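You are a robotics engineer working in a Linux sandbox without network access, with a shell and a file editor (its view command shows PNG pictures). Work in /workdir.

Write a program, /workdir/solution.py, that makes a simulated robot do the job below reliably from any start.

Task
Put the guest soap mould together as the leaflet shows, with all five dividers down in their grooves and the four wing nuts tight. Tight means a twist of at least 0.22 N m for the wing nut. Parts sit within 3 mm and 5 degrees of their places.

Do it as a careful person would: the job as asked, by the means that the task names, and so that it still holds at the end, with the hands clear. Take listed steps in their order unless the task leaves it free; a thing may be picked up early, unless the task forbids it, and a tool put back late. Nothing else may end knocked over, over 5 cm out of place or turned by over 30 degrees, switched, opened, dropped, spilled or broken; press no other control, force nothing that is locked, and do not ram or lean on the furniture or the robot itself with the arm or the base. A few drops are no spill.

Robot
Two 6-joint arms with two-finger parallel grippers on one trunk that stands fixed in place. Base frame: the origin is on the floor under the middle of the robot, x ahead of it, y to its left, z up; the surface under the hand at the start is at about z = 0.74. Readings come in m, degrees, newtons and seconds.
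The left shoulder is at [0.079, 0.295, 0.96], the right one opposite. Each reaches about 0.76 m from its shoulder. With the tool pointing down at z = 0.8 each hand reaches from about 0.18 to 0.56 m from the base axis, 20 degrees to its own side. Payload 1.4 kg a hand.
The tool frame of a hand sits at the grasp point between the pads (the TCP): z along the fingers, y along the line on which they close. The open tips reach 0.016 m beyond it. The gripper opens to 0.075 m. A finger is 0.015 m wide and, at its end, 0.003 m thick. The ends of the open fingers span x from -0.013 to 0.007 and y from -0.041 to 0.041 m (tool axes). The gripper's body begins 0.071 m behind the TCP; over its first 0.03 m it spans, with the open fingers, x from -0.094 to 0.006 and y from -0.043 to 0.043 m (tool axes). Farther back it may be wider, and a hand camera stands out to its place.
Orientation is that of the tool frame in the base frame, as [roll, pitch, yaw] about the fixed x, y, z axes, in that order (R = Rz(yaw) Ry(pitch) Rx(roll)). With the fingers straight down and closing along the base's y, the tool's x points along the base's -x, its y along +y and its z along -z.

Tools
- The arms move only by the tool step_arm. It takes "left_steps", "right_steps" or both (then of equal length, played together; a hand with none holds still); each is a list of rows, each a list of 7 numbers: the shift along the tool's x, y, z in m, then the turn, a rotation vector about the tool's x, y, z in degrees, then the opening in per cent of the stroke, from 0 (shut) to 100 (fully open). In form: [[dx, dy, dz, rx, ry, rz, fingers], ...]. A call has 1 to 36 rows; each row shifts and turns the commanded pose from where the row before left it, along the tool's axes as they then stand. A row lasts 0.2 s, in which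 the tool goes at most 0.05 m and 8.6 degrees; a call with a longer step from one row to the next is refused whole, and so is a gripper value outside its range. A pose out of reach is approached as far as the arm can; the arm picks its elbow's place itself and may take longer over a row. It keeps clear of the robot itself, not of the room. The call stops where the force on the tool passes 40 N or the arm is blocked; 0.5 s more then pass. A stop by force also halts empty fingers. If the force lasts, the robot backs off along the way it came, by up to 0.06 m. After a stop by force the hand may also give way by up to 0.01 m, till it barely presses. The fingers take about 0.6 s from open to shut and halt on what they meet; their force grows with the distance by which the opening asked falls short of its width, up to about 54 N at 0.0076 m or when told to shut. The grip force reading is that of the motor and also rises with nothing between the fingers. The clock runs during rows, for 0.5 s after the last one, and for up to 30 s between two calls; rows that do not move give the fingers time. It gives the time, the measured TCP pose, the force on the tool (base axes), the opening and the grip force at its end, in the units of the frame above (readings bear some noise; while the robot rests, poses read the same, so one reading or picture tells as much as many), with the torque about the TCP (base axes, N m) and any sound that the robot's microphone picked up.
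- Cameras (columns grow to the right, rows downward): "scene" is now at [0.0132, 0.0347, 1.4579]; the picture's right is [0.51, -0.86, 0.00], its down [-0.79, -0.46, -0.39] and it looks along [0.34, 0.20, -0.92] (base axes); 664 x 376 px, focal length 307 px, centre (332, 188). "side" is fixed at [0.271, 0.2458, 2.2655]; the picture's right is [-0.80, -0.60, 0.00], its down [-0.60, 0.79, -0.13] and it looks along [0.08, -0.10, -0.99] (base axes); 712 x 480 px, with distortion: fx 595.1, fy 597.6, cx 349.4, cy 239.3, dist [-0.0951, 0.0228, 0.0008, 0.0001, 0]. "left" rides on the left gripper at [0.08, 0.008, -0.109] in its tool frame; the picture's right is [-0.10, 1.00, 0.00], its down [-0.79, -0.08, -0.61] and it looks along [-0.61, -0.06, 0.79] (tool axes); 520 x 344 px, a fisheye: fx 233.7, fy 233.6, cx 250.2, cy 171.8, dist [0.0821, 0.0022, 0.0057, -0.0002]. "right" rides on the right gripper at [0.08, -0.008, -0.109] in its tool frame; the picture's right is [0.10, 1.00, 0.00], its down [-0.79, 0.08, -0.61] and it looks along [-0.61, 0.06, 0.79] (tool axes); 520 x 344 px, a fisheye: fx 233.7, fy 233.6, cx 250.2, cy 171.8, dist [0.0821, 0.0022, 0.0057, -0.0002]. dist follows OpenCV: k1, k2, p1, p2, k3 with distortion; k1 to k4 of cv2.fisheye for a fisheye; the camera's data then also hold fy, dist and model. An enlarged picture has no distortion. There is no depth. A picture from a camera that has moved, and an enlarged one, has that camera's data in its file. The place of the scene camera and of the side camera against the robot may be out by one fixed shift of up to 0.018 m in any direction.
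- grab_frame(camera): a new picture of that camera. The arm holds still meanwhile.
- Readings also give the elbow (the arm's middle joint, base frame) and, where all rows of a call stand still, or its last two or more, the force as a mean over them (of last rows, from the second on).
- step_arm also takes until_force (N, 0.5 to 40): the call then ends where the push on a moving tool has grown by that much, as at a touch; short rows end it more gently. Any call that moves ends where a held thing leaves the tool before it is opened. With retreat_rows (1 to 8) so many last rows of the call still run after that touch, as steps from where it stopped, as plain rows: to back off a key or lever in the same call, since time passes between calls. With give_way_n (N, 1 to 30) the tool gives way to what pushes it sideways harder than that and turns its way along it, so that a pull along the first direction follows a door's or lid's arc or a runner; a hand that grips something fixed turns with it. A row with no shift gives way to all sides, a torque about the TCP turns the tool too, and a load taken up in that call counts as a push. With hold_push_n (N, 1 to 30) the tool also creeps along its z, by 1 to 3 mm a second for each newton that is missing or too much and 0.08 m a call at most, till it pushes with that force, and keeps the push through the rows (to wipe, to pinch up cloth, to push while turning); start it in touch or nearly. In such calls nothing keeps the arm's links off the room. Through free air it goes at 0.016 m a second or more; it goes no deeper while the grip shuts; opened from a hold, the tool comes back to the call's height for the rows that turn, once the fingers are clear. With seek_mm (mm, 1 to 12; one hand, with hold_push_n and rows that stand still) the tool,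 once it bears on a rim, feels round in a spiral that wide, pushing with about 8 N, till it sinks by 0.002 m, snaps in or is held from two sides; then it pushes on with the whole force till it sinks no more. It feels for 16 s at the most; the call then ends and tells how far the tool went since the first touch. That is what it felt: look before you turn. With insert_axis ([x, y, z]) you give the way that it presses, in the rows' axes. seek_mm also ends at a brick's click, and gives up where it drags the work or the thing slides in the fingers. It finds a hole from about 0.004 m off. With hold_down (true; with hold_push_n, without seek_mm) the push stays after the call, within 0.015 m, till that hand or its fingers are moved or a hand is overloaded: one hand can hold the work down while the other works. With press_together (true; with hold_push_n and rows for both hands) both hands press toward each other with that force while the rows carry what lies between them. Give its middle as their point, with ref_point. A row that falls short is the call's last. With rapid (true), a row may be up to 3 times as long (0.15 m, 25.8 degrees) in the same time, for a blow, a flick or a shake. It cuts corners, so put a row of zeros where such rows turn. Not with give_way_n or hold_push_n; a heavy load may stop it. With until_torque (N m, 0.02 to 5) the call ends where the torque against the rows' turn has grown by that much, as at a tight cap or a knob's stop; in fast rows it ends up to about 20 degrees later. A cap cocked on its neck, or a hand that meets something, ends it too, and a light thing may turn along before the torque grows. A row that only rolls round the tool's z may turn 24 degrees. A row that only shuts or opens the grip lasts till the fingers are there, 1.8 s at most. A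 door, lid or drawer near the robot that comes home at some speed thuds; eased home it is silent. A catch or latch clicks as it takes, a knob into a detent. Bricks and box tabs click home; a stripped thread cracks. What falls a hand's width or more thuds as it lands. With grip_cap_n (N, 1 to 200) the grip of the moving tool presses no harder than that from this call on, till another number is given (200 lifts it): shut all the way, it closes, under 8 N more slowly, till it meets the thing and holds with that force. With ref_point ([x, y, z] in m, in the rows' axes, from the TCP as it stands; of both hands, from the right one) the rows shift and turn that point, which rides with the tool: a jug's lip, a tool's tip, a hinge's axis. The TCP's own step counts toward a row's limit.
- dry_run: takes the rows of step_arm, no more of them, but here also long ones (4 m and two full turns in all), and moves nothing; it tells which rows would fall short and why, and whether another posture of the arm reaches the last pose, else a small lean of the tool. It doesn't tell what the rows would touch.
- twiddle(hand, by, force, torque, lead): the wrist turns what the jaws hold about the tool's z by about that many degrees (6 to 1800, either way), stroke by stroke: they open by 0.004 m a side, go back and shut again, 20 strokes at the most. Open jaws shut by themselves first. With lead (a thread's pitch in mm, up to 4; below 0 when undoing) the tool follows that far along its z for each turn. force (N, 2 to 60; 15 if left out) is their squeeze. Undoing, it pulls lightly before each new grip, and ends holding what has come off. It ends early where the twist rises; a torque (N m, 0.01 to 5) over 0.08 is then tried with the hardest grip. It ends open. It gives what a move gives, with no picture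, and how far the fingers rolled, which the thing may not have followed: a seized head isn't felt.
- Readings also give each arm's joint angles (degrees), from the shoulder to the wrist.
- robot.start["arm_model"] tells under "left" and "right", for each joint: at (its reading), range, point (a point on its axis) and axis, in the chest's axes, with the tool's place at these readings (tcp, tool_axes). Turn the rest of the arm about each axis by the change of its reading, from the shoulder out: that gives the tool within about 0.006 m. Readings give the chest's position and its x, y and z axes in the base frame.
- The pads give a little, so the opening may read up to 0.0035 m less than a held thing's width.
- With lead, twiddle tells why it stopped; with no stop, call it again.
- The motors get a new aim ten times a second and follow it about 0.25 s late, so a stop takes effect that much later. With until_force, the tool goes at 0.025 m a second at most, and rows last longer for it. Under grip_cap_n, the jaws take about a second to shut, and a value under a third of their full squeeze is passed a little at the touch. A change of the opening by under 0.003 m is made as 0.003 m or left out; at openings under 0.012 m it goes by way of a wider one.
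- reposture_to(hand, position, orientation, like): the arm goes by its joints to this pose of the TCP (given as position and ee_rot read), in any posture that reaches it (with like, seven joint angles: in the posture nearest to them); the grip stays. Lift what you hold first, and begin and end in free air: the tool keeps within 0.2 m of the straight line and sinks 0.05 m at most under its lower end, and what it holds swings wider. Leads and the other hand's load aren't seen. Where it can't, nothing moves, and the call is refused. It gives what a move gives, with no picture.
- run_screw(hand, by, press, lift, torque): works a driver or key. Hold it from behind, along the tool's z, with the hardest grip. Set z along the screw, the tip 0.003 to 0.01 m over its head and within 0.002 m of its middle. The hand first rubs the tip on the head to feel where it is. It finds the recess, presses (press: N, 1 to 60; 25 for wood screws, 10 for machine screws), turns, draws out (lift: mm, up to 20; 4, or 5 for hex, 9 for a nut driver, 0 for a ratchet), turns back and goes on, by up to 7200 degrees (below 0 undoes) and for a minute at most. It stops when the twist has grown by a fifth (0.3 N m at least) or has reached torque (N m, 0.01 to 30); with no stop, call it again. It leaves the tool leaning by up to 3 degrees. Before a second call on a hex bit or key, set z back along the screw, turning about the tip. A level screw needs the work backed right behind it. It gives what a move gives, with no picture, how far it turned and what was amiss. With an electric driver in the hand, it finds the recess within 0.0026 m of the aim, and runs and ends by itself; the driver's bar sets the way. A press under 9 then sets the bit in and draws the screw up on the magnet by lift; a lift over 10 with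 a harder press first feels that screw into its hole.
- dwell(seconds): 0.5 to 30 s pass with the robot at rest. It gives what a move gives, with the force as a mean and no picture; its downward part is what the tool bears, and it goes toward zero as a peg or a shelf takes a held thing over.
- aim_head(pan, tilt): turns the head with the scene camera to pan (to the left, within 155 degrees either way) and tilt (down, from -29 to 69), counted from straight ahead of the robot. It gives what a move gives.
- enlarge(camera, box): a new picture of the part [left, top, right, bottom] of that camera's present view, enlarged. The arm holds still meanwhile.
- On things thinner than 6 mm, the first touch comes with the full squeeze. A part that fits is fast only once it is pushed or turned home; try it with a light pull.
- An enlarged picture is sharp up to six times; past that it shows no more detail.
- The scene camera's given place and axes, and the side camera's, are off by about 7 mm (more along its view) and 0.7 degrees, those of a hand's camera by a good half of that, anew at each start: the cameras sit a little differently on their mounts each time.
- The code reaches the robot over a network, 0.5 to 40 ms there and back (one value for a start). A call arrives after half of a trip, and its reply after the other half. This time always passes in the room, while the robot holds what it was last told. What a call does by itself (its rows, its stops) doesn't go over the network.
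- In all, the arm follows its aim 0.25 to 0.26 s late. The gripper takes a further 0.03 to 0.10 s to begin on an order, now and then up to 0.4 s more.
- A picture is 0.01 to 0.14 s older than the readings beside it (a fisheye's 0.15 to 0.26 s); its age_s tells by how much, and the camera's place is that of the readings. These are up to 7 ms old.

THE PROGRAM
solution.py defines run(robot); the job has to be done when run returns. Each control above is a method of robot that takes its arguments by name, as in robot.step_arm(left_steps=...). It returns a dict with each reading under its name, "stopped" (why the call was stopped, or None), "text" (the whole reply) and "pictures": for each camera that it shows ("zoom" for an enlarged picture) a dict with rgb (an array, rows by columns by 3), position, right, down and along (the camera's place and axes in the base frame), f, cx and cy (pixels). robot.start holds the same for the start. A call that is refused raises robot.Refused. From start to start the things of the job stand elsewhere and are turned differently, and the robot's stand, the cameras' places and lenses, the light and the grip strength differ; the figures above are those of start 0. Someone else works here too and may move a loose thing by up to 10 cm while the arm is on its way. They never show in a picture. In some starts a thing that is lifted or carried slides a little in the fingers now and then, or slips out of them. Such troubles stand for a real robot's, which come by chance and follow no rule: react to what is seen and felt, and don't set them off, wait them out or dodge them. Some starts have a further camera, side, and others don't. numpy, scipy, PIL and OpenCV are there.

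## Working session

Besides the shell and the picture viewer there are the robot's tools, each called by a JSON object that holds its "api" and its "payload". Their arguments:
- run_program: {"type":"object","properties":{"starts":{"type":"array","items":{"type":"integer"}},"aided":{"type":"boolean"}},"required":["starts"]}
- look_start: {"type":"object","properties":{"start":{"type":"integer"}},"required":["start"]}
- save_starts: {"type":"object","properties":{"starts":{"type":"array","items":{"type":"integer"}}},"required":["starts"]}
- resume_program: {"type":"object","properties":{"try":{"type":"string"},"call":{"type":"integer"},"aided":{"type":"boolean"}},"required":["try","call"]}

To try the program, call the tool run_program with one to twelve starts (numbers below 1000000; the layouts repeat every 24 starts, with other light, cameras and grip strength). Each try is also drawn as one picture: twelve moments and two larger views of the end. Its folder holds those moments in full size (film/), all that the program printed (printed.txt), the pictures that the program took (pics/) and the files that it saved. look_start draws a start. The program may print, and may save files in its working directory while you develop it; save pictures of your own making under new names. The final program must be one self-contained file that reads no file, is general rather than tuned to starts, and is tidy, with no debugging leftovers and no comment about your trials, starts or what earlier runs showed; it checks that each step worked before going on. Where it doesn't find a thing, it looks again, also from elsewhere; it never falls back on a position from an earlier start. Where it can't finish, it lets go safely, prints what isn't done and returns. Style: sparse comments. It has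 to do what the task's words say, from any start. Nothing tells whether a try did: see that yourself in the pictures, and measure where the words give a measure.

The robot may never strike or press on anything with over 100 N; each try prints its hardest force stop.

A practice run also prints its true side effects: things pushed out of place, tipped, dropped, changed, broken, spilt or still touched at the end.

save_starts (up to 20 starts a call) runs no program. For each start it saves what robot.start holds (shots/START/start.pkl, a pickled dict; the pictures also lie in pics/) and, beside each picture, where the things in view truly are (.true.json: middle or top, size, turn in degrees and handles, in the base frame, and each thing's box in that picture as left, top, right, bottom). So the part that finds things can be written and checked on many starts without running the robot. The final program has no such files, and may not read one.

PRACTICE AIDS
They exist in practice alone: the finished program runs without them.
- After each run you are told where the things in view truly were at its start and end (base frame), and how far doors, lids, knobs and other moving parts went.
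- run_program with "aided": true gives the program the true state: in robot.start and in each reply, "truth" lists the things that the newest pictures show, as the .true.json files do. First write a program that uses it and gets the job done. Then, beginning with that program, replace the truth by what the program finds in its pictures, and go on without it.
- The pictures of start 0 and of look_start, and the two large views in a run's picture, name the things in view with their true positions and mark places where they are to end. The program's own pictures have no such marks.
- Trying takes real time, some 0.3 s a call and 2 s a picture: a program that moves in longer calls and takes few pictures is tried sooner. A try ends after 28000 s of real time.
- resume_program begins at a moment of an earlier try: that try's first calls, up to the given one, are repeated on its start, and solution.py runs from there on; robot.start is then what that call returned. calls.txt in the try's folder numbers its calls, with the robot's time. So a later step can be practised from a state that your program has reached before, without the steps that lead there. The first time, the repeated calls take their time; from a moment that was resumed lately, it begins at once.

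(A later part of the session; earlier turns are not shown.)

```bash
cd /workdir; cat src/i_hands.py src/i_mate.py src/j_job.py
```

```text
# ---------------------------------------------------------------- handling

class Lost(Trouble):
    """A part is not where it was believed to be."""


def parked(arm):
    return np.array([75 * np.sign(arm.chain.root[1]), 0, 83, 97, 0, 0]) * DEG


class Hands:
    def __init__(self, robot):
        self.robot = robot
        self.arms = [Arm(robot, hand) for hand in HANDS]
        self.eyes = Eyes(robot, self.arms)
        self.parts = self.eyes.parts
        self.survey = Survey(self.eyes)
        self.planner = Planner(self.arms, self.survey)
        self.working, self.calibrated = None, []

    @property
    def base(self):
        return self.eyes.of("base")[0]

    def route(self, arm, goal):
        """Poses that lead to the goal, no higher than it takes to clear everything on the way."""
        ground = self.planner.ground(arm.held)
        body = hand_skin(round(max(arm.width, arm.opening), 3))
        if arm.held:
            body = np.vstack([body, apply(arm.held.T, lattice(arm.held.shape.block(), 0.015))])
        best = (np.inf, None)
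        for radius in (1.0, 0.46, 0.40, 0.34):
            stops = []
            for T in (arm.tool.T, goal):
                out = (T[:3, 3] - arm.chain.root) * (1, 1, 0)
                stops.append(pose(p=-unit(out) * max(np.linalg.norm(out) - radius, 0)) @ T)
            knots = arm.chain.angles(np.array([arm.tool.T, *stops, goal]))
            path = [knots[0]]
            for a, b in zip(knots, knots[1:]):
                path += list(np.linspace(a, b, 1 + int(np.ceil(2.5 * arm.strides(a, b, 0.6) - 0.01)))[1:])
            poses = np.array([arm.chain.pose(q) for q in path])
            lift = np.maximum(0.014 - ground.gap(poses, body, 0.014), 0)
            lift = np.array([lift[max(i - 2, 0):i + 3].max() for i in range(len(lift))])
            lift = np.minimum(np.maximum.accumulate(lift), np.maximum.accumulate(lift[::-1])[::-1])
            poses[:, 2, 3] += lift
            q, spare = arm.chain.solve(poses)
            cost = lift.max() + 0.0003 * len(path) + 4 * max(-spare.min(), 0) + max(q[:, 2].max() - 150 * DEG, 0)
            best = min(best, (cost, poses), key=lambda b: b[0])
        if best[0] > 0.3:
            raise Trouble("the way is blocked")
        return best[1]

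    def travel(self, arm, goal):
        poses = self.route(arm, goal)
        self.check(arm, arm.along([poses[0]], 0.012, list(poses[2:-1:2]) + [poses[-1]], [goal]))
        arm.trim(goal, 0.35)

    def check(self, arm, stopped):
        if arm.held and arm.width < 0.25 * arm.held.shape.size[1] - 0.001:
            raise Trouble(f"the {arm.held.shape.name} slipped out")
        if stopped:
            raise Trouble(stopped)

    def park(self):
        if self.working:
            self.travel(self.working, self.working.chain.pose(parked(self.working)))
        self.working = None

    def use(self, arm):
        if self.working is not arm:
            self.park()
            self.working = arm
        if arm not in self.calibrated:
            self.calibrate(arm)
            self.calibrated.append(arm)

    def calibrate(self, arm):
        """Looks at the fingertips and the table from a few postures."""
        toward = self.base.world[:2, 3] - arm.chain.root[:2]
        mounted = seen = 0
        arm.opening = STROKE
        for swing, twist_, lean in ((-5, 0, -15), (10, 45, 0), (-15, -45, 0), (20, 0, 0), (0, 20, -25), (-30, 0, 0)):
            angle = np.arctan2(toward[1], toward[0]) + swing * DEG * np.sign(arm.chain.root[1]) * -1
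            spot = arm.chain.root[:2] + 0.39 * np.array([np.cos(angle), np.sin(angle)])
            self.travel(arm, flat(*spot, angle + twist_ * DEG, TABLE + 0.16) @ DOWN @ turn(y=lean * DEG))
            mounted = mounted or self.eyes.calibrate_mount(arm)
            if mounted:
                self.eyes.fit(arm, self.eyes.view(arm), {p: level(p, DISTURBED * 0.5) for p in self.parts if p.parent is None}, (6, 4, 2, 1))
                seen += 1
            if seen == 3:
                return
        if not seen:
            raise Trouble(f"the {arm.hand} camera does not show the fingertips")

    def spot(self, arm, part, wide):
        """Looks at a part on the table or in the rack from close by."""
        view = self.eyes.view(arm, [part.middle] * (part.kind == "nut"))
        root = part.parent or part
        if part.kind == "nut":
            self.eyes.fit(arm, view)
            angles, span, step = (range(-90, 90, 6), 0.012, MM) if wide else (range(-8, 9, 2), 0.003, 0.5 * MM)
            search(view, part, self.parts, [turn(z=a * DEG) for a in angles], grid(span, span, 0, step), step)
            fit = self.eyes.fit(arm, view, reaches=(1, 0.5))
        else:
            fit = self.eyes.fit(arm, view, {root: level(root, DISTURBED)} if wide else None, (8, 5, 3, 2, 1, 0.5) if wide else (3, 2, 1, 0.5))
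        support, count = fit.support(part)
        if (support < 0.45 or count < 15) and part.kind != "nut":
            raise Lost(f"the {part.shape.name} is not where it was")

    def reach(self, arm, T, within):
        self.check(arm, arm.glide(T, 0.006))
        arm.trim(T, 0.35)
        e = arm.error(T)
        arm.settle(T, within, 2)
        log("   reach", e / U, arm.error(T) / U, arm.force)
        return np.all(np.abs(arm.error(T)) < 2 * within)

    def take(self, move):
        part, arm, grasps = move.part, move.arm, GRASPS[move.part.kind]
        self.use(arm)
        grip = turn(x=move.tip) @ grasps.poses[move.grasp]
        rise = part.shape.size[2] - apply(grasps.poses[move.grasp], TIP * UP)[2]
        arm.opening = max(grasps.opening(part.kind, move.tip), 0.04)
        self.travel(arm, shift(z=rise + 0.03) @ part.world @ grip)
        self.spot(arm, part, True)
        arm.opening = grasps.opening(part.kind, move.tip)
        self.reach(arm, shift(z=rise + 0.007) @ part.world @ grip, sigmas(3, 2.5, 4, 1.5, 1.5, 1.5))
        self.spot(arm, part, False)
        if not self.reach(arm, part.world @ grip, sigmas(2, 1.5, 1.2 if part.kind in ("nut", "bar") else 3.5, 1.5, 1.5, 1.5)):
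            raise Lost(f"the fingers do not get round the {part.shape.name}")
        off = untwist(inv(part.world @ grip) @ arm.tool.T) * (1, 0, 1, 0, 1, 0)
        arm.jaws(0)
        log("took", part.kind, off / U, "width", arm.width, arm.reply[arm.hand + "_grip_force"])
        part.parent, part.T, arm.held = arm.tool, inv(grasps.poses[move.grasp] @ twist(off)), part
        part.gripped = part.T
        self.check(arm, arm.glide(shift(z=0.02) @ arm.tool.T, 0.005))

    def let_go(self, arm, parent=None):
        part = arm.held
        arm.held = None
        part.attach(parent)
        arm.jaws(GRASPS[part.kind].opening(part.kind))
        return part

    def study(self, arm, details=()):
        """Looks at the part in the hand together with what lies below it."""
        part = arm.held
        view = self.eyes.view(arm, details)
        expected = part.gripped @ twist(untwist(inv(part.gripped) @ part.T) * (1, 0, 1, 0, 1, 0))
        return self.eyes.fit(arm, view, {part: (sigmas(2, 0.3, 1.0, 0.4, 1.5, 0.5), expected)}, (3, 2, 1, 0.5))

    def set_down(self, move):
        arm, part = move.arm, move.part
        self.travel(arm, shift(z=0.016) @ move.goal @ inv(part.T))
        self.study(arm)
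        self.reach(arm, shift(z=0.006) @ move.goal @ inv(part.T), sigmas(3, 3, 3, 1, 1, 2))
        self.check(arm, arm.glide(shift(z=-0.003) @ move.goal @ inv(part.T), 0.003))
        arm.wait()
        log("set down", untwist(inv(move.goal) @ part.world) / U)
        self.let_go(arm)
        part.T = flat(*part.T[:2, 3], yaw_of(part.T))
        arm.glide(shift(z=part.shape.size[2] + 0.01) @ arm.tool.T, 0.008)

    def drag(self, arm, stud, grasp, pull):
        self.use(arm)
        grip = GRASPS["stud"].poses[grasp]

        def at(z=0.0):
            return pose(p=apply(self.base.world, stud) + z * UP) @ grip

        arm.opening = 0.04
        self.travel(arm, at(0.04))
        self.spot(arm, self.base, True)
        arm.opening = GRASPS["stud"].opening("stud")
        self.reach(arm, at(0.024), sigmas(2, 2, 3, 2, 2, 2))
        self.reach(arm, at(), sigmas(1.5, 2, 3, 2, 2, 2))
        arm.jaws(0)
        start = arm.tool.T
        self.check(arm, arm.glide(pose(p=pull + 0.008 * unit(pull)) @ start, 0.006))
        arm.wait()
        log("dragged", pull / MM, (arm.tool.T - start)[:3, 3] / MM, "width", arm.width, "force", arm.force)
        arm.shake(arm.tool.T, 1.2)
        self.base.T = expected = dragged(self.base.T, stud, (arm.tool.T - start)[:3, 3])[-1]
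        arm.jaws(GRASPS["stud"].opening("stud"))
        arm.glide(shift(z=0.045) @ arm.tool.T)
        view = self.eyes.view(arm)
        pivot = pose(p=stud)
        search(view, self.base, self.parts, [pivot @ turn(z=a * DEG) @ inv(pivot) for a in range(-16, 17)], grid(0.008, 0.008, 0, 2 * MM), 2 * MM)
        fit = self.eyes.fit(arm, view, {self.base: level(self.base, DISTURBED)})
        log("   base off model", untwist(inv(expected) @ self.base.T) / U, fit.support(self.base))

    def insert(self, move):
        arm, part = move.arm, move.part
        mating = Mating(self.eyes, move)
        self.travel(arm, mating.hover())
        for attempt in range(5):
            arm.shake(mating.hover())
            arm.trim(mating.hover(), 0.7)
            self.study(arm, mating.near_end())
            if mating.enter(attempt):
                break
            arm.glide(shift(z=0.012) @ arm.tool.T, 0.005)
            self.check(arm, arm.glide(mating.hover(), 0.005))
        else:
            raise Trouble(f"the {part.shape.name} does not go in")
        mating.press_home()
        part.slot, part.nominal = move.slot, SLOTS[part.kind][move.slot] @ mating.way
        self.let_go(arm, self.base)
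        part.T = inv(self.base.world) @ mating.seat()
        arm.glide(shift(z=0.045) @ arm.tool.T, 0.008)
        fit = self.eyes.fit(arm, self.eyes.view(arm), {part: sigmas(1, 1, 2, 1, 1, 0.5)})
        log("  placed", part.kind, untwist(inv(part.nominal) @ part.T) / U, fit.support(part))

    def screw(self, move):
        arm, nut = move.arm, move.part
        stud = STUDS[move.slot]
        yaw = yaw_of(move.goal)

        def aim(z, angle=0.0):
            tip = apply(self.base.world, stud)
            return flat(*tip[:2], yaw - angle, tip[2] + z) @ inv(nut.T)

        def off():
            return nut.world[:3, 3] - apply(self.base.world, stud)

        self.travel(arm, aim(0.016))
        self.study(arm, [nut.middle])
        arm.settle(aim(0.008), sigmas(1, 1, 2, 1, 1, 1), 3)
        self.study(arm, [nut.middle])
        arm.settle(aim(0.003), sigmas(0.5, 0.5, 1.5, 1, 1, 1), 8, 1.8)
        arm.glide(aim(-0.008), 0.002)
        grip = nut.T.copy()
        z = -0.003
        for stroke in range(24):
            before = yaw_of(arm.tool.T)
            stopped = arm.run(arm.track([aim(z - (0.004 if stroke < 2 else 0.001), a * DEG) for a in np.arange(7.5, 181, 7.5)]), until_torque=0.3)
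            arm.wait(3)
            log("stroke", stroke, off() / MM, wrap(before - yaw_of(arm.tool.T) - np.pi) / DEG + 180, arm.force, arm.torque, arm.width, stopped)
            if stopped:
                log(arm.reply["text"][:300])
                turned = (yaw - yaw_of(nut.world) + 0.3) % (2 * np.pi) - 0.3
                for extra in (4, 8, 12):
                    arm.run(arm.track([aim(z, turned + extra * DEG)]))
                    arm.wait(3)
                    log("  extra", extra, (yaw - yaw_of(nut.world) - turned) % (2 * np.pi) / DEG, arm.force, arm.torque, arm.reply["stopped"])
                arm.run(arm.track([aim(z, turned)]))
                break
            z = max(z - 0.0005, -ENTRY["nut"])
            arm.jaws(0.046)
            arm.run(arm.track([aim(z, a * DEG) for a in np.arange(172.5, -1, -7.5)]))
            arm.settle(aim(z), sigmas(1.5, 1.5, 1, 2, 2, 2), 2, 1.6)
            arm.jaws(0)
        nut.slot = move.slot
        self.let_go(arm, self.base)
        nut.nominal = nut.T = flat(*stud[:2], yaw_of(nut.T), SLOTS["nut"][0][2, 3])
        arm.glide(shift(z=0.04) @ arm.tool.T, 0.008)
        self.eyes.fit(arm, self.eyes.view(arm, [nut.middle]))


ON_STUDS = ("long", "bar")


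class Mating:
    """Steers a held part over its slot.

    A stance is, in mm: the shift toward the end away from the camera, then the sideways shift of that end and of the
    near end, then the heights of their lower corners.
    """

    def __init__(self, eyes, move):
        self.eyes, self.arm, self.part, self.kind, self.slot = eyes, move.arm, move.part, move.part.kind, move.slot
        self.base, self.length = eyes.of("base")[0], self.part.shape.size[0]
        self.way = turn(z=np.pi * round(yaw_of(inv(self.base.world @ SLOTS[self.kind][self.slot]) @ move.goal) / np.pi))
        self.far = -np.sign(apply(inv(self.part.T), self.arm.camera.T[:3, 3])[0])
        self.entry = ENTRY[self.kind] / MM

    def seat(self):
        """Where the part belongs, going by where the walls that hold its ends have come to stand."""
        T = SLOTS[self.kind][self.slot]
        hosts = [p for p in self.eyes.of(dict(short="long", yellow="short", blue="long").get(self.kind)) if p.slot is not None]
        if len(hosts) == 2:
            ends = apply(T, np.outer((-0.5, 0.5), (self.length, 0, 0))) + WALL_H * UP
            for end in ends:
                host = min(hosts, key=lambda p: np.linalg.norm(p.T[:3, 3] - end))
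                end[:] = apply(host.T @ inv(host.nominal), end)
            T = flat(*ends.mean(0)[:2], np.arctan2(*(ends[1] - ends[0])[1::-1]), T[2, 3])
        return self.base.world @ T @ self.way

    def aim(self, *stance):
        x, far_y, near_y, far_z, near_z = np.array(stance) * MM
        slant = turn(0, self.far * (near_z - far_z) / self.length, self.far * (far_y - near_y) / self.length)
        return self.seat() @ shift(self.far * x, (far_y + near_y) / 2, (far_z + near_z) / 2) @ slant @ inv(self.part.T)

    def stance(self):
        ends = apply(inv(self.seat()) @ self.part.world, np.outer((0.5, -0.5), (self.far * self.length, 0, 0))) / MM
        return np.r_[self.far * ends[:, 0].mean(), ends[:, 1], ends[:, 2]]

    def steer(self, *legs):
        """Each leg is a stance and the number of rows to get there."""
        stances = [self.stance()]
        for *stance, rows in legs:
            stances += list(np.linspace(stances[-1], stance, rows + 1)[1:])
        return self.arm.run(self.arm.track([self.aim(*stance) for stance in stances[1:]]))

    def over(self, height):
        return self.aim(0, 0, 0, height, height)

    def hover(self):
        if self.kind in ON_STUDS:
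            return self.over(self.entry + 12)
        return self.aim(-6.5, 0, 0, self.entry + 9, self.entry + 21)

    def onto_studs(self):
        above, below = self.over(self.entry + 4), self.entry - 9
        self.arm.glide(above, 0.003)
        self.arm.settle(above, sigmas(1, 1, 2.5, 0.8, 0.5, 0.4), 4)
        log("  above", self.stance())
        self.steer((0, 0, 0, below, below, 5))
        for size in (2.2, 3):
            log("  pressed", self.stance(), self.arm.force)
            if self.stance()[3:].max() < self.entry - 4.5:
                return True
            self.arm.shake(self.over(below), size)
        return self.stance()[3:].max() < self.entry - 4.5

    def into_grooves(self, wide):
        """The far end dips into the mould and feels along the wall for its groove; then the near end comes down."""
        top, push = WALL_H / MM, 3.5
        sweep = ((0.55 * wide, 2), (-wide, 6), (wide, 7), (0, 3))
        follow = -1 if self.kind == "blue" else 1
        self.steer((-6.5, 0, 0, top - 6, top + 6, 6), (push, 0, 0, top - 6, top + 6, 4),
                   *[(push, y, follow * y, top - 6, top + 6, rows) for y, rows in sweep], (push, 0, 0, top - 7, top - 7, 6))
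        log("  lowered", self.stance(), self.arm.force)
        if self.stance()[4] > top - 4:
            self.steer(*[(push, 0, y, top - 7, top - 7, rows) for y, rows in sweep], (1.5, 0, 0, top - 9, top - 9, 2))
            log("  swept", self.stance(), self.arm.force)
        return self.stance()[3:].max() < top - 4

    def enter(self, attempt):
        return self.onto_studs() if self.kind in ON_STUDS else self.into_grooves(4.5 + attempt)

    def press_home(self):
        """Goes down with the part, and shakes it where it sticks."""
        for push in (3, 6, 9, 12):
            height = self.stance()[3:].mean()
            self.steer((0, 0, 0, -push, -push, 1 + int(height / 5))) if push == 3 else None
            self.arm.shake(self.over(max(self.stance()[3:].mean(), 0) - push), 1.8 + 0.1 * push)
            log("  down", self.stance(), self.arm.force)
            if self.stance()[3:].max() < 2:
                break
        self.arm.run([self.arm.q] * 2)

    def near_end(self):
        return [apply(self.part.world, (-self.far * min(self.length / 2 - 0.01, 0.08), 0, 0))]


# ---------------------------------------------------------------- the job

class Job(Hands):
    def loose(self, kind=None):
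        return [p for p in self.parts if p.kind in SLOTS and p.slot is None and kind in (None, p.kind)]

    def free(self, kind):
        return [i for i in range(len(SLOTS[kind])) if i not in [p.slot for p in self.eyes.of(kind)]]

    def carry_out(self, move):
        log("MOVE", say(move))
        self.take(move)
        if move.slot is None:
            self.set_down(move)
        elif move.part.kind == "nut":
            self.screw(move)
        else:
            self.insert(move)

    def begin(self):
        play({arm: [parked(arm)] * 3 for arm in self.arms})
        self.robot.aim_head(pan=15, tilt=58)
        self.survey.run()

    def fetch_base(self):
        planner, base = self.planner, self.base
        self.use(self.arms[0])
        place, worthwhile = planner.choose_place(base, self.loose(), {kind: self.free(kind) for kind in SLOTS})
        if not worthwhile:
            return
        corridor = planner.corridor(base, place)
        for part in planner.in_the_way(corridor, self.loose()):
            onward = planner.fittings(part.kind, place @ np.array(SLOTS[part.kind])).min((1, 2))
            self.carry_out(planner.relay(part, onward, cv2.dilate(corridor.astype(np.uint8), disc(0.014)) > 0))
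            checkpoint(self)
        for _ in range(10):
            drag = planner.next_drag(base, place)
            if drag is None:
                break
            self.drag(*drag)
        log("base", untwist(inv(place) @ base.T) / U)

    def assemble(self):
        for kind in SLOTS:
            while self.loose(kind):
                checkpoint(self)
                self.carry_out(self.planner.next_move(self.loose(kind), {i: self.base.world @ SLOTS[kind][i] for i in self.free(kind)}))
        self.park()
```

```bash
cd /workdir; cat dev/aid.py dev/lib.py dev/sub.py dev/exp_nut2.py dev/exp_nut.py dev/t8.py dev/fake.py; ls runs data dev
```

```text
exec(open('/workdir/dev/lib.py').read())
import traceback
LOG=open('log.txt','w'); NPIC=[0]; T0=time.time(); CALLS=[0]
def log(*a): print('%4d %4d'%(time.time()-T0,CALLS[0]),*a,file=LOG,flush=True)
START=int(os.getcwd().split('start')[-1].split('_')[0]) if 'start' in os.getcwd() else 0
def snap(fit,view,tag):
    NPIC[0]+=1; mosaic([draw(fit,p) for p in view.pictures],f'fit{NPIC[0]:03d}.jpg',cols=len(view.pictures),size=(900,700) if len(view.pictures)>1 else (1040,690))
_fit=Eyes.fit
def fit_logged(self,arm,view,*a,tag='',**k):
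    T=arm.tool.T.copy(); old={p:p.T.copy() for p in self.parts}; f=_fit(self,arm,view,*a,**k); snap(f,view,tag)
    log(f'  . fit{NPIC[0]}',arm.hand[0],(untwist(inv(T)@arm.tool.T)/U).round(1),' '.join('%s:%.2f/%d'%(p.kind[:2],*f.support(p)) for p in f.nodes[1:] if sum(m['rim'].sum() for m in f.matches if m['part'] is p)>15))
    if arm.held and arm.held in f.nodes: log('  .    held change',untwist(inv(old[arm.held])@arm.held.T)/U,'sd',np.sqrt(np.diag(f.doubt(arm.held)))/U,'%.2f/%d'%f.support(arm.held))
    return f
Eyes.fit=fit_logged
def say(m):
    g=GRASPS[m.part.kind]; return '%s%s %s c%.1f dx%d l%d%s'%(m.part.kind,'>%d'%m.slot if m.slot is not None else ' RELAY',m.arm.hand[0],m.cost,g.along[m.grasp],g.lean[m.grasp],' tip%d'%round(m.tip/DEG) if m.tip else '') if m.arm else 'impossible '+m.part.kind
class Counted:
    def __init__(s,r): s.r=r; s.start=r.start; s.Refused=r.Refused
    def __getattr__(s,n):
        f=getattr(s.r,n)
        def g(**k):
            CALLS[0]+=1; r=f(**k)
            extra=[l for l in r.get('text','').split('\n') if 'sound' in l or 'heard' in l]
            if r.get('stopped') or extra: log('  !',n,r.get('stopped'),extra)
            return r
        return g
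def checkpoint(job):
    st=dict(parts=[(p.kind,p.T,p.slot,p.nominal,job.parts.index(p.parent) if p.parent in job.parts else None) for p in job.parts],
        arms=[{k:v for k,v in a.__dict__.items() if k in('chain','calibration','aim','q','slack','opening','width')}|dict(cam=a.camera.T,tool=a.tool.T) for a in job.arms],
        hues=job.eyes.hues,cam=job.survey.camera.T,clutter=job.survey.clutter,table=job.survey.table,working=job.working and job.working.hand,calibrated=[a.hand for a in job.calibrated])
    for a in st['arms']: a['chain']=a['chain'].__dict__; a['calibration']=(a['calibration'].state,a['calibration'].cov)
    import gzip; pickle.dump(st,gzip.open(f'cp{CALLS[0]}.pkl','wb',1)); log('checkpoint')
def restore(robot,path):
    import gzip; st=pickle.load(gzip.open(path,'rb')); reply=robot.start; robot.start=pickle.load(open(f'/workdir/shots/{START%24}/start.pkl','rb'))
    CALLS[0]=int(path.split('cp')[-1][:-4]); job=Job(robot)
    for k,T,slot,nom,_ in st['parts']: p=Part(k,T); p.slot=slot; p.nominal=nom; job.parts.append(p)
    for p,r in zip(job.parts,st['parts']): p.parent=None if r[4] is None else job.parts[r[4]]
    for a,d in zip(job.arms,st['arms']):
        a.chain.__dict__.update(d.pop('chain')); a.calibration.state,a.calibration.cov=d.pop('calibration'); a.camera.T=d.pop('cam'); a.tool.T=d.pop('tool'); a.__dict__.update(d)
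    job.eyes.hues=st['hues']; job.survey.camera=Node(st['cam']); job.survey.clutter=st['clutter']; job.survey.table=st['table']
    job.working=([a for a in job.arms if a.hand==st['working']]+[None])[0]; job.calibrated=[a for a in job.arms if a.hand in st['calibrated']]
    return job
import glob,pickle,json,sys,os,time
for _f in sorted(glob.glob('/workdir/src/*.py')): exec(compile(open(_f).read(),_f,'exec'))
sys.path.insert(0,'/workdir/dev')
from mos import mosaic
np.set_printoptions(precision=2,suppress=True,linewidth=200)
def truth(s):
    T={}
    for f in glob.glob(f'/workdir/shots/{s%24}/pics/*.true.json'):
        for t in json.load(open(f))['things']: T[(t['name'],tuple(t['centre']))]=t
    return [T[k] for k in sorted(T)]
KEY={'mould base':'base','long mould wall':'long','short mould wall':'short','clamp bar':'bar','long divider':'yellow','short divider':'blue','wing nut':'nut'}
def true_parts(things,S):
    out=[]
    for t in things:
        k=KEY[t['name']]
        if k in S: out.append(Node(flat(*t['centre'][:2],t['yaw']*DEG,t['foot_top_z'][0]),S[k]))
    return out
def draw(fit,picture,z=2):
    im=cv2.resize(np.clip(picture.rgb,0,255).astype(np.uint8),None,fx=z,fy=z,interpolation=cv2.INTER_CUBIC)
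    for m in fit.matches:
        if m['picture'] is not picture: continue
        uv=picture.project(apply(inv(m['view'].camera.world)@m['part'].world,m['X']))
        ok=(m['worth']>0.15)&(np.abs(m['error'])<np.hypot(0.8,0.5*MM*m['scale']))
        for p,o,r in zip(uv,ok,m['rim']):
            cv2.circle(im,tuple(int(v) for v in ((p+0.5)*z-0.5)*16),16,((0,255,0) if r else (0,255,255)) if o else ((255,0,0) if r else (255,0,255)),-1,cv2.LINE_AA,4)
    return im
PAL=np.array([(0,90,0),(120,120,120),(255,170,80),(130,40,20),(255,255,0),(0,80,255),(255,0,255),(255,255,255),(0,0,0),(0,0,0)],np.float32)
def classmap(p):
    c=p.classify(p.rgb).copy(); c[...,GREY]-=c[...,WHITE]+c[...,BLACK]; c[...,STEEL]=0
    return np.clip(c@PAL,0,255).astype(np.uint8)
def add_rack(parts,S):
    dv=[p for p in parts if 'divider' in p.shape.name]
    c=np.mean([p.T[:3,3] for p in dv],0); parts.append(Node(flat(c[0],c[1],yaw_of(dv[0].T)),S['rack'])); return parts
def group_shots(o):
    G=[]
    for tag,r,p in o:
        if p.get('model')=='fisheye': G.append([p])
        else: G[-1].append(p)
    return G
S=SHAPES
def wire(im,picture,Tc,part,z=1,col=(255,0,0),others=None):
    e=visible_edges(part,View(Node(Tc),[]),others or [part]); uv=picture.project(apply(inv(Tc)@part.world,e['X']))
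    for p in uv[picture.inside(uv)]: cv2.circle(im,tuple(int(v) for v in ((p+0.5)*z-0.5)*16),16,col,-1,cv2.LINE_AA,4)
def hull(im,picture,Tc,T,solid,z=1,col=(255,255,0)):
    c=solid.corners; X=np.vstack([c[i]+(c[j]-c[i])*np.linspace(0,1,8)[:,None] for i in range(len(c)) for j in range(i)])
    uv=picture.project(apply(inv(Tc)@T,X)); h=cv2.convexHull(np.clip((uv+0.5)*z-0.5,-9999,9999).astype(np.float32)); cv2.polylines(im,[(h*16).astype(np.int32)],True,col,1,cv2.LINE_AA,4)
def bright(picture,z=1): return cv2.resize(np.clip(255*(picture.rgb/255.)**0.65,0,255).astype(np.uint8),None,fx=z,fy=z,interpolation=cv2.INTER_CUBIC)
def read_pose(r,h): return pose(Rotation.from_euler('xyz',r[h+'_ee_rot'],degrees=True).as_matrix(),r[h+'_position'])
MOUNT={}
_st=pickle.load(open('/workdir/shots/0/start.pkl','rb'))
for _h in HANDS: MOUNT[_h]=inv(read_pose(_st,_h))@Picture(_st['pictures'][_h]).given
U=sigmas(1,1,1,1,1,1)
def sub(f,a,b,n=1):
    f=f if '/' in f else [x for x in __import__('glob').glob('/workdir/src/*.py') if x.split('/')[-1].startswith(f)][0]
    s=open(f).read(); assert a in s,(f,a); assert n!=1 or s.count(a)==1,(f,a,s.count(a)); open(f,'w').write(s.replace(a,b) if n!=1 else s.replace(a,b,1))
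exec(open('/workdir/dev/aid.py').read())
def screw(self, move):
    arm, nut = move.arm, move.part
    stud = STUDS[move.slot]; yaw = yaw_of(move.goal)
    def aim(z, angle=0.0):
        tip = apply(self.base.world, stud)
        return flat(*tip[:2], yaw - angle*DEG, tip[2] + z*MM) @ inv(nut.T)
    def off(): return (nut.world[:3, 3] - apply(self.base.world, stud))/MM
    def ang(): return ((yaw - yaw_of(nut.world))/DEG+90)%360-90
    def st(tag): log('  ',tag,off(),'%.1f'%ang(),arm.force,arm.torque,arm.width)
    self.travel(arm, aim(14)); arm.shake(aim(12)); arm.trim(aim(12),0.7)
    self.study(arm, [nut.middle])
    arm.glide(aim(4),0.003); arm.settle(aim(4), sigmas(0.7, 0.7, 2, 1, 1, 1), 5); st('above')
    self.study(arm, [nut.middle]); st('seen')
    arm.glide(aim(-8), 0.002); st('pressed')
    z=-3.5
    for stroke in range(22):
        if stroke<2: arm.run(arm.track([aim(z-4,a) for a in np.arange(7.5,181,7.5)]))
        elif stroke<9: arm.run(arm.track([aim(z,a) for a in np.arange(22.5,181,22.5)]),rapid=True)
        else:
            stop=arm.run(arm.track([aim(z,a) for a in np.arange(7.5,181,7.5)]),until_torque=0.12)
            if stop:
                log(arm.reply['text'][:200]); arm.wait(3); st('stopped'); a0=ang()
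                for k in range(1,30):
                    arm.run(arm.track([aim(z,a0+k*1.5)]*4)); st('extra %.1f'%(k*1.5))
                    if abs(arm.torque[2])>0.42: break
                arm.run(arm.track([aim(z,ang())]*3)); st('relaxed')
                break
        st('stroke %d'%stroke)
        if stroke==1:
            arm.run(arm.track([aim(z+6,180)]*4)); st('pulled'); arm.run(arm.track([aim(z,180)]*2))
        z=max(z-0.5,-10)
        arm.opening=0.056
        arm.run(arm.track([aim(z,180)]*2+[aim(z,a) for a in np.arange(157.5,-1,-22.5)]),rapid=True); st('back')
        if stroke in (1,5,8):
            v=self.eyes.view(arm,[nut.middle]); mosaic([p.rgb.astype(np.uint8) for p in v.pictures],f'nut{stroke}.jpg',cols=2,size=(700,520))
        arm.jaws(0); st('shut')
    nut.slot = move.slot
    self.let_go(arm, self.base)
    nut.nominal = nut.T = flat(*stud[:2], yaw_of(nut.T), SLOTS["nut"][0][2, 3])
    arm.glide(shift(z=0.04) @ arm.tool.T, 0.008)
    self.eyes.fit(arm, self.eyes.view(arm, [nut.middle]))
Hands.screw=screw
def run(robot):
    try:
        job=restore(Counted(robot),'/workdir/runs/025_start0/cp379.pkl'); kind='nut'
        job.carry_out(job.planner.next_move(job.loose(kind), {i: job.base.world @ SLOTS[kind][i] for i in job.free(kind)}))
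    except Exception: log(traceback.format_exc())
exec(open('/workdir/dev/aid.py').read())
def run(robot):
    L,R=arms=[Arm(robot,h) for h in HANDS]; eyes=Eyes(robot,arms); eyes.parts=parts=aided_parts()
    base=[p for p in parts if p.kind=='base'][0]
    L.run([np.array([75,0,83,97,0,0])*DEG])
    A=R
    def over(A,T): A.run([A.angles_for(T)])
    over(A,flat(0.36,-0.1,0.8,0.92)@DOWN); A.settle(flat(0.36,-0.1,0.8,0.92)@DOWN)
    log('mount',eyes.calibrate_mount(A),untwist(inv(MOUNT[A.hand])@A.camera.T)/U)
    eyes.fit(A,eyes.view(A),tag='first')
    nut=min([p for p in parts if p.kind=='nut'],key=lambda p:np.linalg.norm(p.middle[:2]-(0.294,-0.086)))
    G=shift(z=TIP+0.0015)@DOWN
    A.opening=0.04
    T=shift(z=0.07)@nut.world@G; over(A,T); A.settle(T); eyes.fit(A,eyes.view(A,[nut.middle]),{nut:sigmas(3,3,.1,.1,.1,5)},tag='nut')
    T=shift(z=0.022)@nut.world@G; A.glide(T); A.settle(T); eyes.fit(A,eyes.view(A,[nut.middle]),{nut:sigmas(2,2,.1,.1,.1,3)},tag='nut2')
    T=nut.world@G; A.settle(shift(z=0.008)@T,shake=1.8); A.glide(T,0.003); log('at grasp',untwist(inv(T)@A.tool.T)/U)
    A.jaws(0); log('width',A.width,A.reply['text'][-600:]); nut.attach(A.tool); A.held=nut; nut.T[1,3]=0; nut.sigma=GRIPPED
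    A.glide(shift(z=0.12)@A.tool.T,0.025); eyes.fit(A,eyes.view(A,[nut.middle],43),{nut:sigmas(2,1,2,3,3,8)},tag='held')
    log('grip',untwist(inv(G)@inv(nut.T))/U)
    stud=min([(x,y) for x in (-STUD_X,STUD_X) for y in (-STUD_Y,STUD_Y)],key=lambda s:np.linalg.norm(apply(base.world,(*s,0))[:2]-(0.06,-0.3)))
    def goal(dz,yaw=1.2): return flat(*apply(base.world,(*stud,0))[:2],yaw,TABLE+STUD_TOP+dz)@turn(z=np.pi)@inv(turn(z=np.pi)@nut.T@turn(z=np.pi)@turn(z=np.pi))@np.eye(4) if 0 else flat(*apply(base.world,(*stud,0))[:2],yaw,TABLE+STUD_TOP+dz)@inv(nut.T)
    tip=lambda:apply(base.world,(*stud,STUD_TOP))
    over(A,goal(0.03)); A.settle(goal(0.03)); eyes.fit(A,eyes.view(A,[tip()]),tag='stud')
    A.settle(goal(0.02)); eyes.fit(A,eyes.view(A,[tip()]),tag='stud2')
    log('settled',A.settle(goal(0.004),sigmas(.5,.5,1.5,1,1,1),10,1.8))
    def state(tag): log(tag,'nut',(nut.world[:3,3]-tip())/MM,'yaw %.0f'%(yaw_of(nut.world)/DEG),'F',A.force,'M',A.torque,'w',A.width,A.reply['stopped'],[l for l in A.reply['text'].split('\n') if ':' not in l or 'sound' in l])
    state('above'); A.glide(goal(-0.008),0.002); A.wait(); state('pressed'); eyes.fit(A,eyes.view(A,[tip()]),tag='on'); state('seen')
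    yaw=1.2
    for stroke in range(5):
        z=(nut.world[2,3]-tip()[2])
        for k in range(3 if stroke or 1 else 2):
            A.run(A.track([goal(z-0.005,yaw-(k*8+i+1)*7.5*DEG) for i in range(8)])+[]); A.wait(); state(f'turn{stroke}.{k}')
        A.run(A.track([goal(z-0.001,yaw-np.pi)]))
        A.jaws(0.05); state('open'); A.held=None; nut.attach(None); eyes.fit(A,eyes.view(A,[tip()]),{nut:sigmas(1,1,2,3,3,8)},tag='free'); state('seen'); log('   tilt',nut.world[:3,2]/DEG)
        z=(nut.world[2,3]-tip()[2]); nut.T=nut.T@turn(z=np.pi); yaw=yaw_of(nut.world)
        g=lambda y:flat(*tip()[:2],y,tip()[2]+z)@G
        A.run(A.track([g(yaw-np.pi+(i+1)*7.5*DEG) for i in range(24)])); A.settle(g(yaw),shake=1.6,tries=2)
        A.jaws(0); nut.attach(A.tool); A.held=nut; nut.T[1,3]=0; state('shut')
    A.jaws(0.05); A.held=None; nut.attach(None); A.glide(shift(z=0.05)@A.tool.T); eyes.fit(A,eyes.view(A,[tip()]),{nut:sigmas(1,1,2,3,3,8)},tag='end'); state('end')
exec(open('/workdir/dev/fake.py').read())
def setup(n):
    r=Fake(n); arms=parked(r); eyes=Eyes(r,arms); sv=Survey(eyes); P,sv.clutter,sv.table=pickle.load(open(f'/workdir/data/found{n}.pkl','rb'))
    eyes.parts+=[Part(k,T) for k,T in P]
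    rack=eyes.of('rack')[0]
    for p in eyes.parts:
        if p.kind in DIVIDERS: p.attach(rack)
    th=[t for t in truth(n) if t['name']=='mould base'][0]; off=np.r_[eyes.of('base')[0].middle[:2]-th['centre'][:2],0]
    for a in arms: a.calibration.state[17:20]=off
    return arms,eyes,sv,Planner(arms,sv)
def say(m):
    g=GRASPS[m.part.kind]; return '%s%s %s c%.1f dx%d l%d%s'%(m.part.kind,'>%d'%m.slot if m.slot is not None else ' RELAY',m.arm.hand[0],m.cost,g.along[m.grasp],g.lean[m.grasp],' tip%d'%round(m.tip/DEG) if m.tip else '')
def picture(pl):
    h=np.clip((pl.ground().heights[0]-TABLE)/0.12,0,1)**0.5*255; return np.dstack([h,pl.survey.table*80+h*0.5,h*0])[::-1,::-1][120:460,60:600].astype(np.uint8)
ims=[];N=list(map(int,sys.argv[2:]))
for n in N:
    arms,eyes,sv,pl=setup(n); base=eyes.of('base')[0]; out=[]; t0=time.time()
    loose=lambda:[p for p in eyes.parts if p.kind in SLOTS and p.slot is None]
    free=lambda:{k:[i for i in range(len(SLOTS[k])) if i not in [p.slot for p in eyes.of(k)]] for k in SLOTS}
    try:
        place,go=pl.choose_place(base,loose(),free()); out.append('base %s->%s %.0fs'%(np.r_[base.T[:2,3],yaw_of(base.T)/DEG],np.r_[place[:2,3],yaw_of(place)/DEG],time.time()-t0))
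        cor=pl.corridor(base,place); t0=time.time()
        for p in pl.in_the_way(cor,loose()):
            m=pl.relay(p,pl.fittings(p.kind,place@np.array(SLOTS[p.kind])).min((1,2)),cv2.dilate(cor.astype(np.uint8),disc(0.014))>0)
            if not np.isfinite(m.cost): out.append('CANNOT CLEAR '+p.kind); continue
            out.append('clear '+say(m)); p.T=m.goal
        for k in range(10):
            d=pl.next_drag(base,place)
            if d is None: break
            base.T=dragged(base.T,d[1],d[3])[-1]; out.append('%s%.0f(l%d)'%(d[0].hand[0].upper(),np.linalg.norm(d[3])/MM,GRASPS['stud'].lean[d[2]]))
        out.append('left %s'%(untwist(inv(place)@base.T)/U)[[0,1,5]]); ims.append(picture(pl))
        for kind in SLOTS:
            for k in range(10):
                ps=[p for p in loose() if p.kind==kind]
                if not ps: break
                m=pl.next_move(ps,{i:base.T@SLOTS[kind][i] for i in free()[kind]}); out.append(say(m))
                m.part.parent=None; m.part.T=m.goal; m.part.slot=m.slot
                if m.slot is not None: m.part.attach(base)
    except Trouble as e: out.append('TROUBLE %s'%e)
    print(n,'%.0fs'%(time.time()-t0),' | '.join(out),flush=True)
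mosaic(ims,f'/workdir/pics/{sys.argv[1]}.png',cols=4,size=(430,270),tags=N)
exec(open('/workdir/dev/lib.py').read())
class Fake:
    def __init__(s,n):
        s.d=pickle.load(open(f'/workdir/data/survey{n}.pkl','rb')); s.start=pickle.load(open(f'/workdir/shots/{n}/start.pkl','rb')); s.k=0
    def grab_frame(s,camera): s.k=0; return dict(pictures=dict(scene=s.d['full']))
    def enlarge(s,camera,box): s.k+=1; return dict(pictures=dict(zoom=s.d['tiles'][s.k-1]))
def parked(robot):
    arms=[Arm(robot,h) for h in HANDS]
    for a,k in zip(arms,(1,-1)): a.q=np.array([75*k,0,83,97,0,0])*DEG; a.tool.T=a.aim=a.chain.pose(a.q)
    return arms
def overlay(sv):
    im=bright(sv.picture)
    for p in sv.parts: wire(im,sv.picture,sv.camera.T,p,others=sv.parts)
    uv=sv.pixels(np.array([p.middle for p in sv.parts])); lo=np.maximum(uv.min(0)-130,0).astype(int); hi=(uv.max(0)+130).astype(int)
    return im[lo[1]:hi[1],lo[0]:hi[0]]
data:
D.json
body.pkl
found0.pkl
found1.pkl
found10.pkl
found11.pkl
found12.pkl
found13.pkl
found14.pkl
found15.pkl
found16.pkl
found17.pkl
found18.pkl
found19.pkl
found2.pkl
found20.pkl
found21.pkl
found22.pkl
found23.pkl
found3.pkl
found4.pkl
found5.pkl
found6.pkl
found7.pkl
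found8.pkl
found9.pkl
geo.pkl
handfits.pkl
hyst.npy
hyst.pkl
survey0.pkl
survey1.pkl
survey10.pkl
survey11.pkl
survey12.pkl
survey13.pkl
survey14.pkl
survey15.pkl
survey16.pkl
survey17.pkl
survey18.pkl
survey19.pkl
survey2.pkl
survey20.pkl
survey21.pkl
survey22.pkl
survey23.pkl
survey3.pkl
survey4.pkl
survey5.pkl
survey6.pkl
survey7.pkl
survey8.pkl
survey9.pkl

dev:
__pycache__
aid.py
an1.py
an2.py
an3.py
an4.py
col.py
dims.py
exp_ins.py
exp_nut.py
exp_nut2.py
fake.py
kin.py
lib.py
mos.py
sub.py
t1.py
t2.py
t3.py
t4.py
t5.py
t6.py
t7.py
t8.py
top.py

runs:
003_start5
004_start5
005_start5
006_start5
007_start5
008_start5
009_start0
010_start0
011_start0
012_start0
012_start1
012_start10
012_start11
012_start2
012_start3
012_start4
012_start5
012_start6
012_start7
012_start8
012_start9
013_start0
014_start0
015_start0
016_start0
017_start0
018_start12
018_start13
018_start14
018_start15
018_start16
018_start17
018_start18
018_start19
018_start20
018_start21
018_start22
018_start23
019_start2
020_start2
021_start0
022_start0
023_start0
023_start1
023_start2
023_start3
024_start0
025_start0
026_start0
```

```bash
cd /workdir; cut -c1-200 runs/017_start0/log.txt | tail -50; ls runs/026_start0; tail -20 runs/026_start0/log.txt | cut -c1-200
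```

```text
fit6 stud2 right 0.5s tool [-0.18 -0.07  0.01  0.04 -0.03  0.04] bar:0.98/145 bar:0.62/91 yellow:0.99/169 yellow:0.79/125 base:0.87/118 blue:0.94/32 nut:0.55/72 rack:0.93/68
    held change [-0.36  0.09 -0.12 -0.11  0.19 -1.06] sd [0.57 0.11 0.71 0.36 0.62 0.29]
settled True
above nut [-0.04 -0.02  4.4 ] yaw 69 F [-0.4 -0.3 -0.3] M [ 0.01 -0.04 -0.03] w 0.0133 None []
pressed nut [ 0.46  0.62 -2.93] yaw 69 F [-0.5   1.63  2.41] M [-0.01 -0.01 -0.02] w 0.0133 None []
fit7 on right 0.5s tool [-0.38 -0.22 -0.9   0.07 -0.06 -0.05] bar:0.99/147 bar:0.50/66 yellow:0.99/153 yellow:0.79/124 base:0.96/109 blue:0.81/13 nut:0.70/92 nut:0.97/57 rack:0.90/62
    held change [-0.31  0.09 -0.03 -0.    0.19 -0.95] sd [0.57 0.12 0.73 0.36 0.64 0.29]
seen nut [ 0.36  0.81 -2.07] yaw 68 F [-0.5   1.63  2.41] M [-0.01 -0.01 -0.02] w 0.0133 None []
turn0.0 nut [ 0.55  1.44 -4.93] yaw 9 F [ 0.13 -0.76  0.23] M [0.51 0.05 0.06] w 0.0133 None []
turn0.1 nut [ 1.73 -0.13 -5.35] yaw -51 F [1.12 0.67 0.15] M [ 0.32 -0.24  0.08] w 0.0133 None []
turn0.2 nut [ 0.1  -0.29 -5.14] yaw -82 F [1.   0.55 0.09] M [ 0.05 -0.53  0.01] w 0.0133 None []
open nut [ 0.13 -0.55 -3.76] yaw -82 F [ 1.58  1.87 -0.64] M [-0.02 -0.03  0.04] w 0.0504 None []
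fit8 free right 0.5s tool [ 0.73  0.48 -0.07 -0.3  -0.1  -0.07] bar:1.00/21 bar:0.76/37 yellow:0.73/52 yellow:0.81/66 base:0.52/27 blue:0.92/12 blue:1.00/15 blue:0.00/0 nut:0.74/98 rack:0.92/36
seen nut [ 1.   -1.88 -6.11] yaw -90 F [ 1.58  1.87 -0.64] M [-0.02 -0.03  0.04] w 0.0504 None []
   tilt [-0.84 -1.95 57.26]
shut nut [-0.47 -2.11 -6.12] yaw 90 F [ 0.03 -0.13  0.13] M [-0.01 -0.02  0.02] w 0.0136 None []
turn1.0 nut [ 0.06 -1.5  -6.66] yaw 36 F [ 0.36  0.65 -0.11] M [-0.02  0.03  0.07] w 0.0136 None []
turn1.1 nut [ 0.47 -0.45 -6.98] yaw -25 F [1.35 1.7  0.6 ] M [-0.14  0.03  0.12] w 0.0136 None []
turn1.2 nut [-0.41  1.41 -7.3 ] yaw -80 F [1.81 0.82 1.  ] M [0.01 0.07 0.05] w 0.0133 None []
open nut [-0.32  1.25 -7.1 ] yaw -81 F [ 0.66  0.51 -0.22] M [ 0.01 -0.05  0.07] w 0.0504 None []
fit9 free right 0.5s tool [ 0.08 -0.29 -0.19 -0.04  0.01  0.05] bar:1.00/25 bar:0.79/37 yellow:0.74/54 yellow:0.82/76 base:0.55/31 blue:1.00/1 blue:0.94/15 blue:0.00/0 nut:0.67/89 rack:0.89/33
seen nut [ 1.55  1.48 -8.22] yaw -82 F [ 0.66  0.51 -0.22] M [ 0.01 -0.05  0.07] w 0.0504 None []
   tilt [-3.67 -5.33 56.93]
shut nut [ 0.1   1.21 -8.22] yaw 98 F [-0.13  0.58 -0.08] M [-0.01  0.    0.02] w 0.0136 None []
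turn2.0 nut [ 2.88  1.07 -8.77] yaw 40 F [1.43 3.59 1.17] M [-0.34 -0.26  0.07] w 0.0136 None []
turn2.1 nut [ 3.58 -0.54 -9.69] yaw -21 F [2.44 2.46 1.58] M [-0.42  0.18  0.07] w 0.014 None []
turn2.2 nut [ 0.75 -1.98 -9.89] yaw -75 F [ 2.43 -0.11  2.06] M [-0.09  0.4   0.04] w 0.014 None []
open nut [ 1.11 -1.11 -9.43] yaw -75 F [ 1.77  0.92 -0.26] M [-0.01  0.05  0.03] w 0.05 None []
fit10 free right 0.5s tool [-0.26  0.19  0.   -0.16 -0.12  0.15] bar:1.00/22 bar:0.92/45 yellow:0.76/54 yellow:0.87/91 base:0.28/16 blue:0.00/0 blue:0.85/11 blue:0.75/3 nut:0.66/87 rack:0.94/31
seen nut [  2.55   0.09 -12.15] yaw -80 F [ 1.77  0.92 -0.26] M [-0.01  0.05  0.03] w 0.05 None []
   tilt [-2.28 -7.36 56.77]
shut nut [  0.77  -0.29 -12.15] yaw 100 F [-0.78 -0.7  -0.14] M [ 0.01 -0.02  0.04] w 0.0136 None []
turn3.0 nut [  1.08  -0.68 -12.88] yaw 41 F [0.49 2.44 0.69] M [-0.29 -0.2   0.08] w 0.0136 None []
turn3.1 nut [  1.69   0.52 -13.35] yaw -19 F [2.48 2.29 0.78] M [-0.47  0.17  0.05] w 0.0136 None []
turn3.2 nut [  0.62   1.1  -13.67] yaw -76 F [2.95 0.88 1.25] M [-0.03  0.31  0.06] w 0.0136 None []
open nut [  0.52   1.11 -13.37] yaw -76 F [ 2.25  1.1  -0.81] M [ 0.01  0.05 -0.01] w 0.0497 None []
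fit11 free right 0.4s tool [ 0.38 -0.13  0.01 -0.04 -0.05 -0.01] bar:0.96/27 bar:0.74/39 yellow:0.94/62 yellow:0.90/94 base:0.87/53 blue:0.00/0 blue:1.00/3 blue:0.80/4 nut:0.81/107 rack:0.91/30
seen nut [  0.03   0.87 -15.34] yaw -78 F [ 2.25  1.1  -0.81] M [ 0.01  0.05 -0.01] w 0.0497 None []
   tilt [ 0.4  -4.4  57.12]
shut nut [ -0.63   0.71 -15.34] yaw 102 F [ 0.1  -0.03  0.04] M [-0.02 -0.07  0.05] w 0.0136 None []
turn4.0 nut [  0.24   0.11 -16.5 ] yaw 43 F [-1.18 -0.52  1.25] M [-0.11 -0.1   0.05] w 0.0136 None []
turn4.1 nut [  1.32   0.33 -16.39] yaw -17 F [-0.1  -0.15  0.09] M [ 0.02 -0.07  0.06] w 0.0133 None []
turn4.2 nut [  0.34   0.69 -16.62] yaw -74 F [1.71 0.82 0.7 ] M [-0.01  0.    0.06] w 0.0133 None []
open nut [ -0.01   0.2  -16.04] yaw -74 F [ 1.93  1.09 -0.52] M [-0.01  0.02  0.03] w 0.0504 None []
fit12 free right 0.6s tool [ 0.16 -0.12  0.09  0.06 -0.05 -0.1 ] bar:1.00/28 bar:0.65/33 yellow:0.80/55 yellow:0.89/82 base:0.75/43 blue:0.00/0 blue:0.89/8 blue:0.67/2 nut:0.79/101 rack:0.94/30
seen nut [ -0.05  -0.32 -15.85] yaw -74 F [ 1.93  1.09 -0.52] M [-0.01  0.02  0.03] w 0.0504 None []
   tilt [-3.97 -4.04 57.02]
shut nut [ -0.29  -0.4  -15.85] yaw 106 F [-0.77 -1.15  0.15] M [0.01 0.02 0.01] w 0.0133 None []
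fit13 end right 0.3s tool [ 0.45 -0.14  0.68 -0.02  0.17  0.16] bar:0.96/91 bar:0.84/169 yellow:0.78/39 base:0.72/113 nut:0.75/89 rack:1.00/28
end nut [  1.48  -0.15 -17.78] yaw 113 F [-0.02  0.16 -0.98] M [ 0.06 -0.01 -0.01] w 0.0504 None []
calls.txt
film
film.png
fit001.jpg
fit002.jpg
fit003.jpg
fit004.jpg
fit005.jpg
fit006.jpg
fit007.jpg
log.txt
nut1.jpg
nut5.jpg
nut8.jpg
pics
printed.txt
solution.py
 585  453    extra 18.0 [ 1.07 -0.28 -5.55] 44.7 [0.87 0.71 2.9 ] [-0.02  0.09  0.05] 0.0049
 588  454    extra 19.5 [ 0.39  0.24 -5.51] 46.1 [ 0.77 -0.18  1.46] [0.   0.04 0.  ] 0.0049
 592  455    extra 21.0 [ 1.15 -0.49 -5.76] 47.4 [0.49 0.59 3.24] [-0.02  0.01  0.1 ] 0.0053
 595  456    extra 22.5 [ 0.49  0.19 -5.6 ] 48.5 [0.46 0.18 1.95] [-0.02  0.04  0.07] 0.0053
 598  457    extra 24.0 [ 1.35 -0.4  -5.38] 50.0 [0.33 1.2  3.3 ] [-0.05  0.03  0.06] 0.0053
 601  458    extra 25.5 [ 0.69  0.12 -5.81] 51.3 [ 0.18 -0.68  3.37] [-0.02  0.02  0.08] 0.0053
 604  459    extra 27.0 [ 1.12 -0.29 -5.79] 52.8 [-0.2  -0.19  2.8 ] [-0.05  0.    0.1 ] 0.0049
 607  460    extra 28.5 [ 0.62  0.07 -5.72] 54.5 [ 0.1  -0.05  2.71] [0.01 0.05 0.11] 0.0049
 611  461    extra 30.0 [ 1.2  -0.41 -5.9 ] 55.8 [0.27 0.5  2.65] [-0.01  0.02  0.14] 0.0049
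 614  462    extra 31.5 [ 0.93  0.29 -5.53] 57.2 [1.22 0.51 3.9 ] [0.01 0.1  0.12] 0.0049
 617  463    extra 33.0 [ 1.51 -0.38 -5.8 ] 58.7 [0.25 1.19 3.79] [-0.01  0.06  0.16] 0.0049
 620  464    extra 34.5 [ 0.81  0.18 -5.84] 60.2 [ 0.93 -0.19  3.47] [-0.02  0.12  0.17] 0.0049
 623  465    extra 36.0 [ 1.47 -0.32 -5.91] 62.1 [0.23 0.96 3.56] [-0.03  0.08  0.09] 0.0049
 626  466    extra 37.5 [ 0.62  0.39 -6.05] 63.7 [0.82 0.24 4.14] [0.03 0.1  0.07] 0.0049
 629  467    extra 39.0 [ 1.39 -0.23 -5.82] 65.2 [-0.43 -0.27  2.81] [0.02 0.07 0.08] 0.0049
 633  468    extra 40.5 [ 1.01  0.41 -5.75] 66.5 [0.52 0.15 4.05] [0.01 0.09 0.06] 0.0049
 636  469    extra 42.0 [ 1.    0.13 -5.74] 68.3 [ 0.23 -0.32  2.68] [0.03 0.07 0.09] 0.0049
 638  470    extra 43.5 [ 0.73  0.65 -5.66] 69.5 [1.06 0.38 4.79] [0.03 0.08 0.06] 0.0049
 641  471    relaxed [ 1.03  0.32 -6.05] 69.4 [-0.47  0.1   3.27] [0.01 0.06 0.02] 0.0049
 649  476   . fit7 r [ 0.3 -0.1  0.4  0.2 -0.1 -0. ] ba:0.38/24 lo:0.70/90 lo:0.77/84 sh:0.00/0 ba:0.95/57 ba:0.51/102 ra:0.94/95 ye:0.79/87 ye:0.64/67 bl:0.37/14 bl:0.00/0 bl:0.10/5 nu:0.28/39
```

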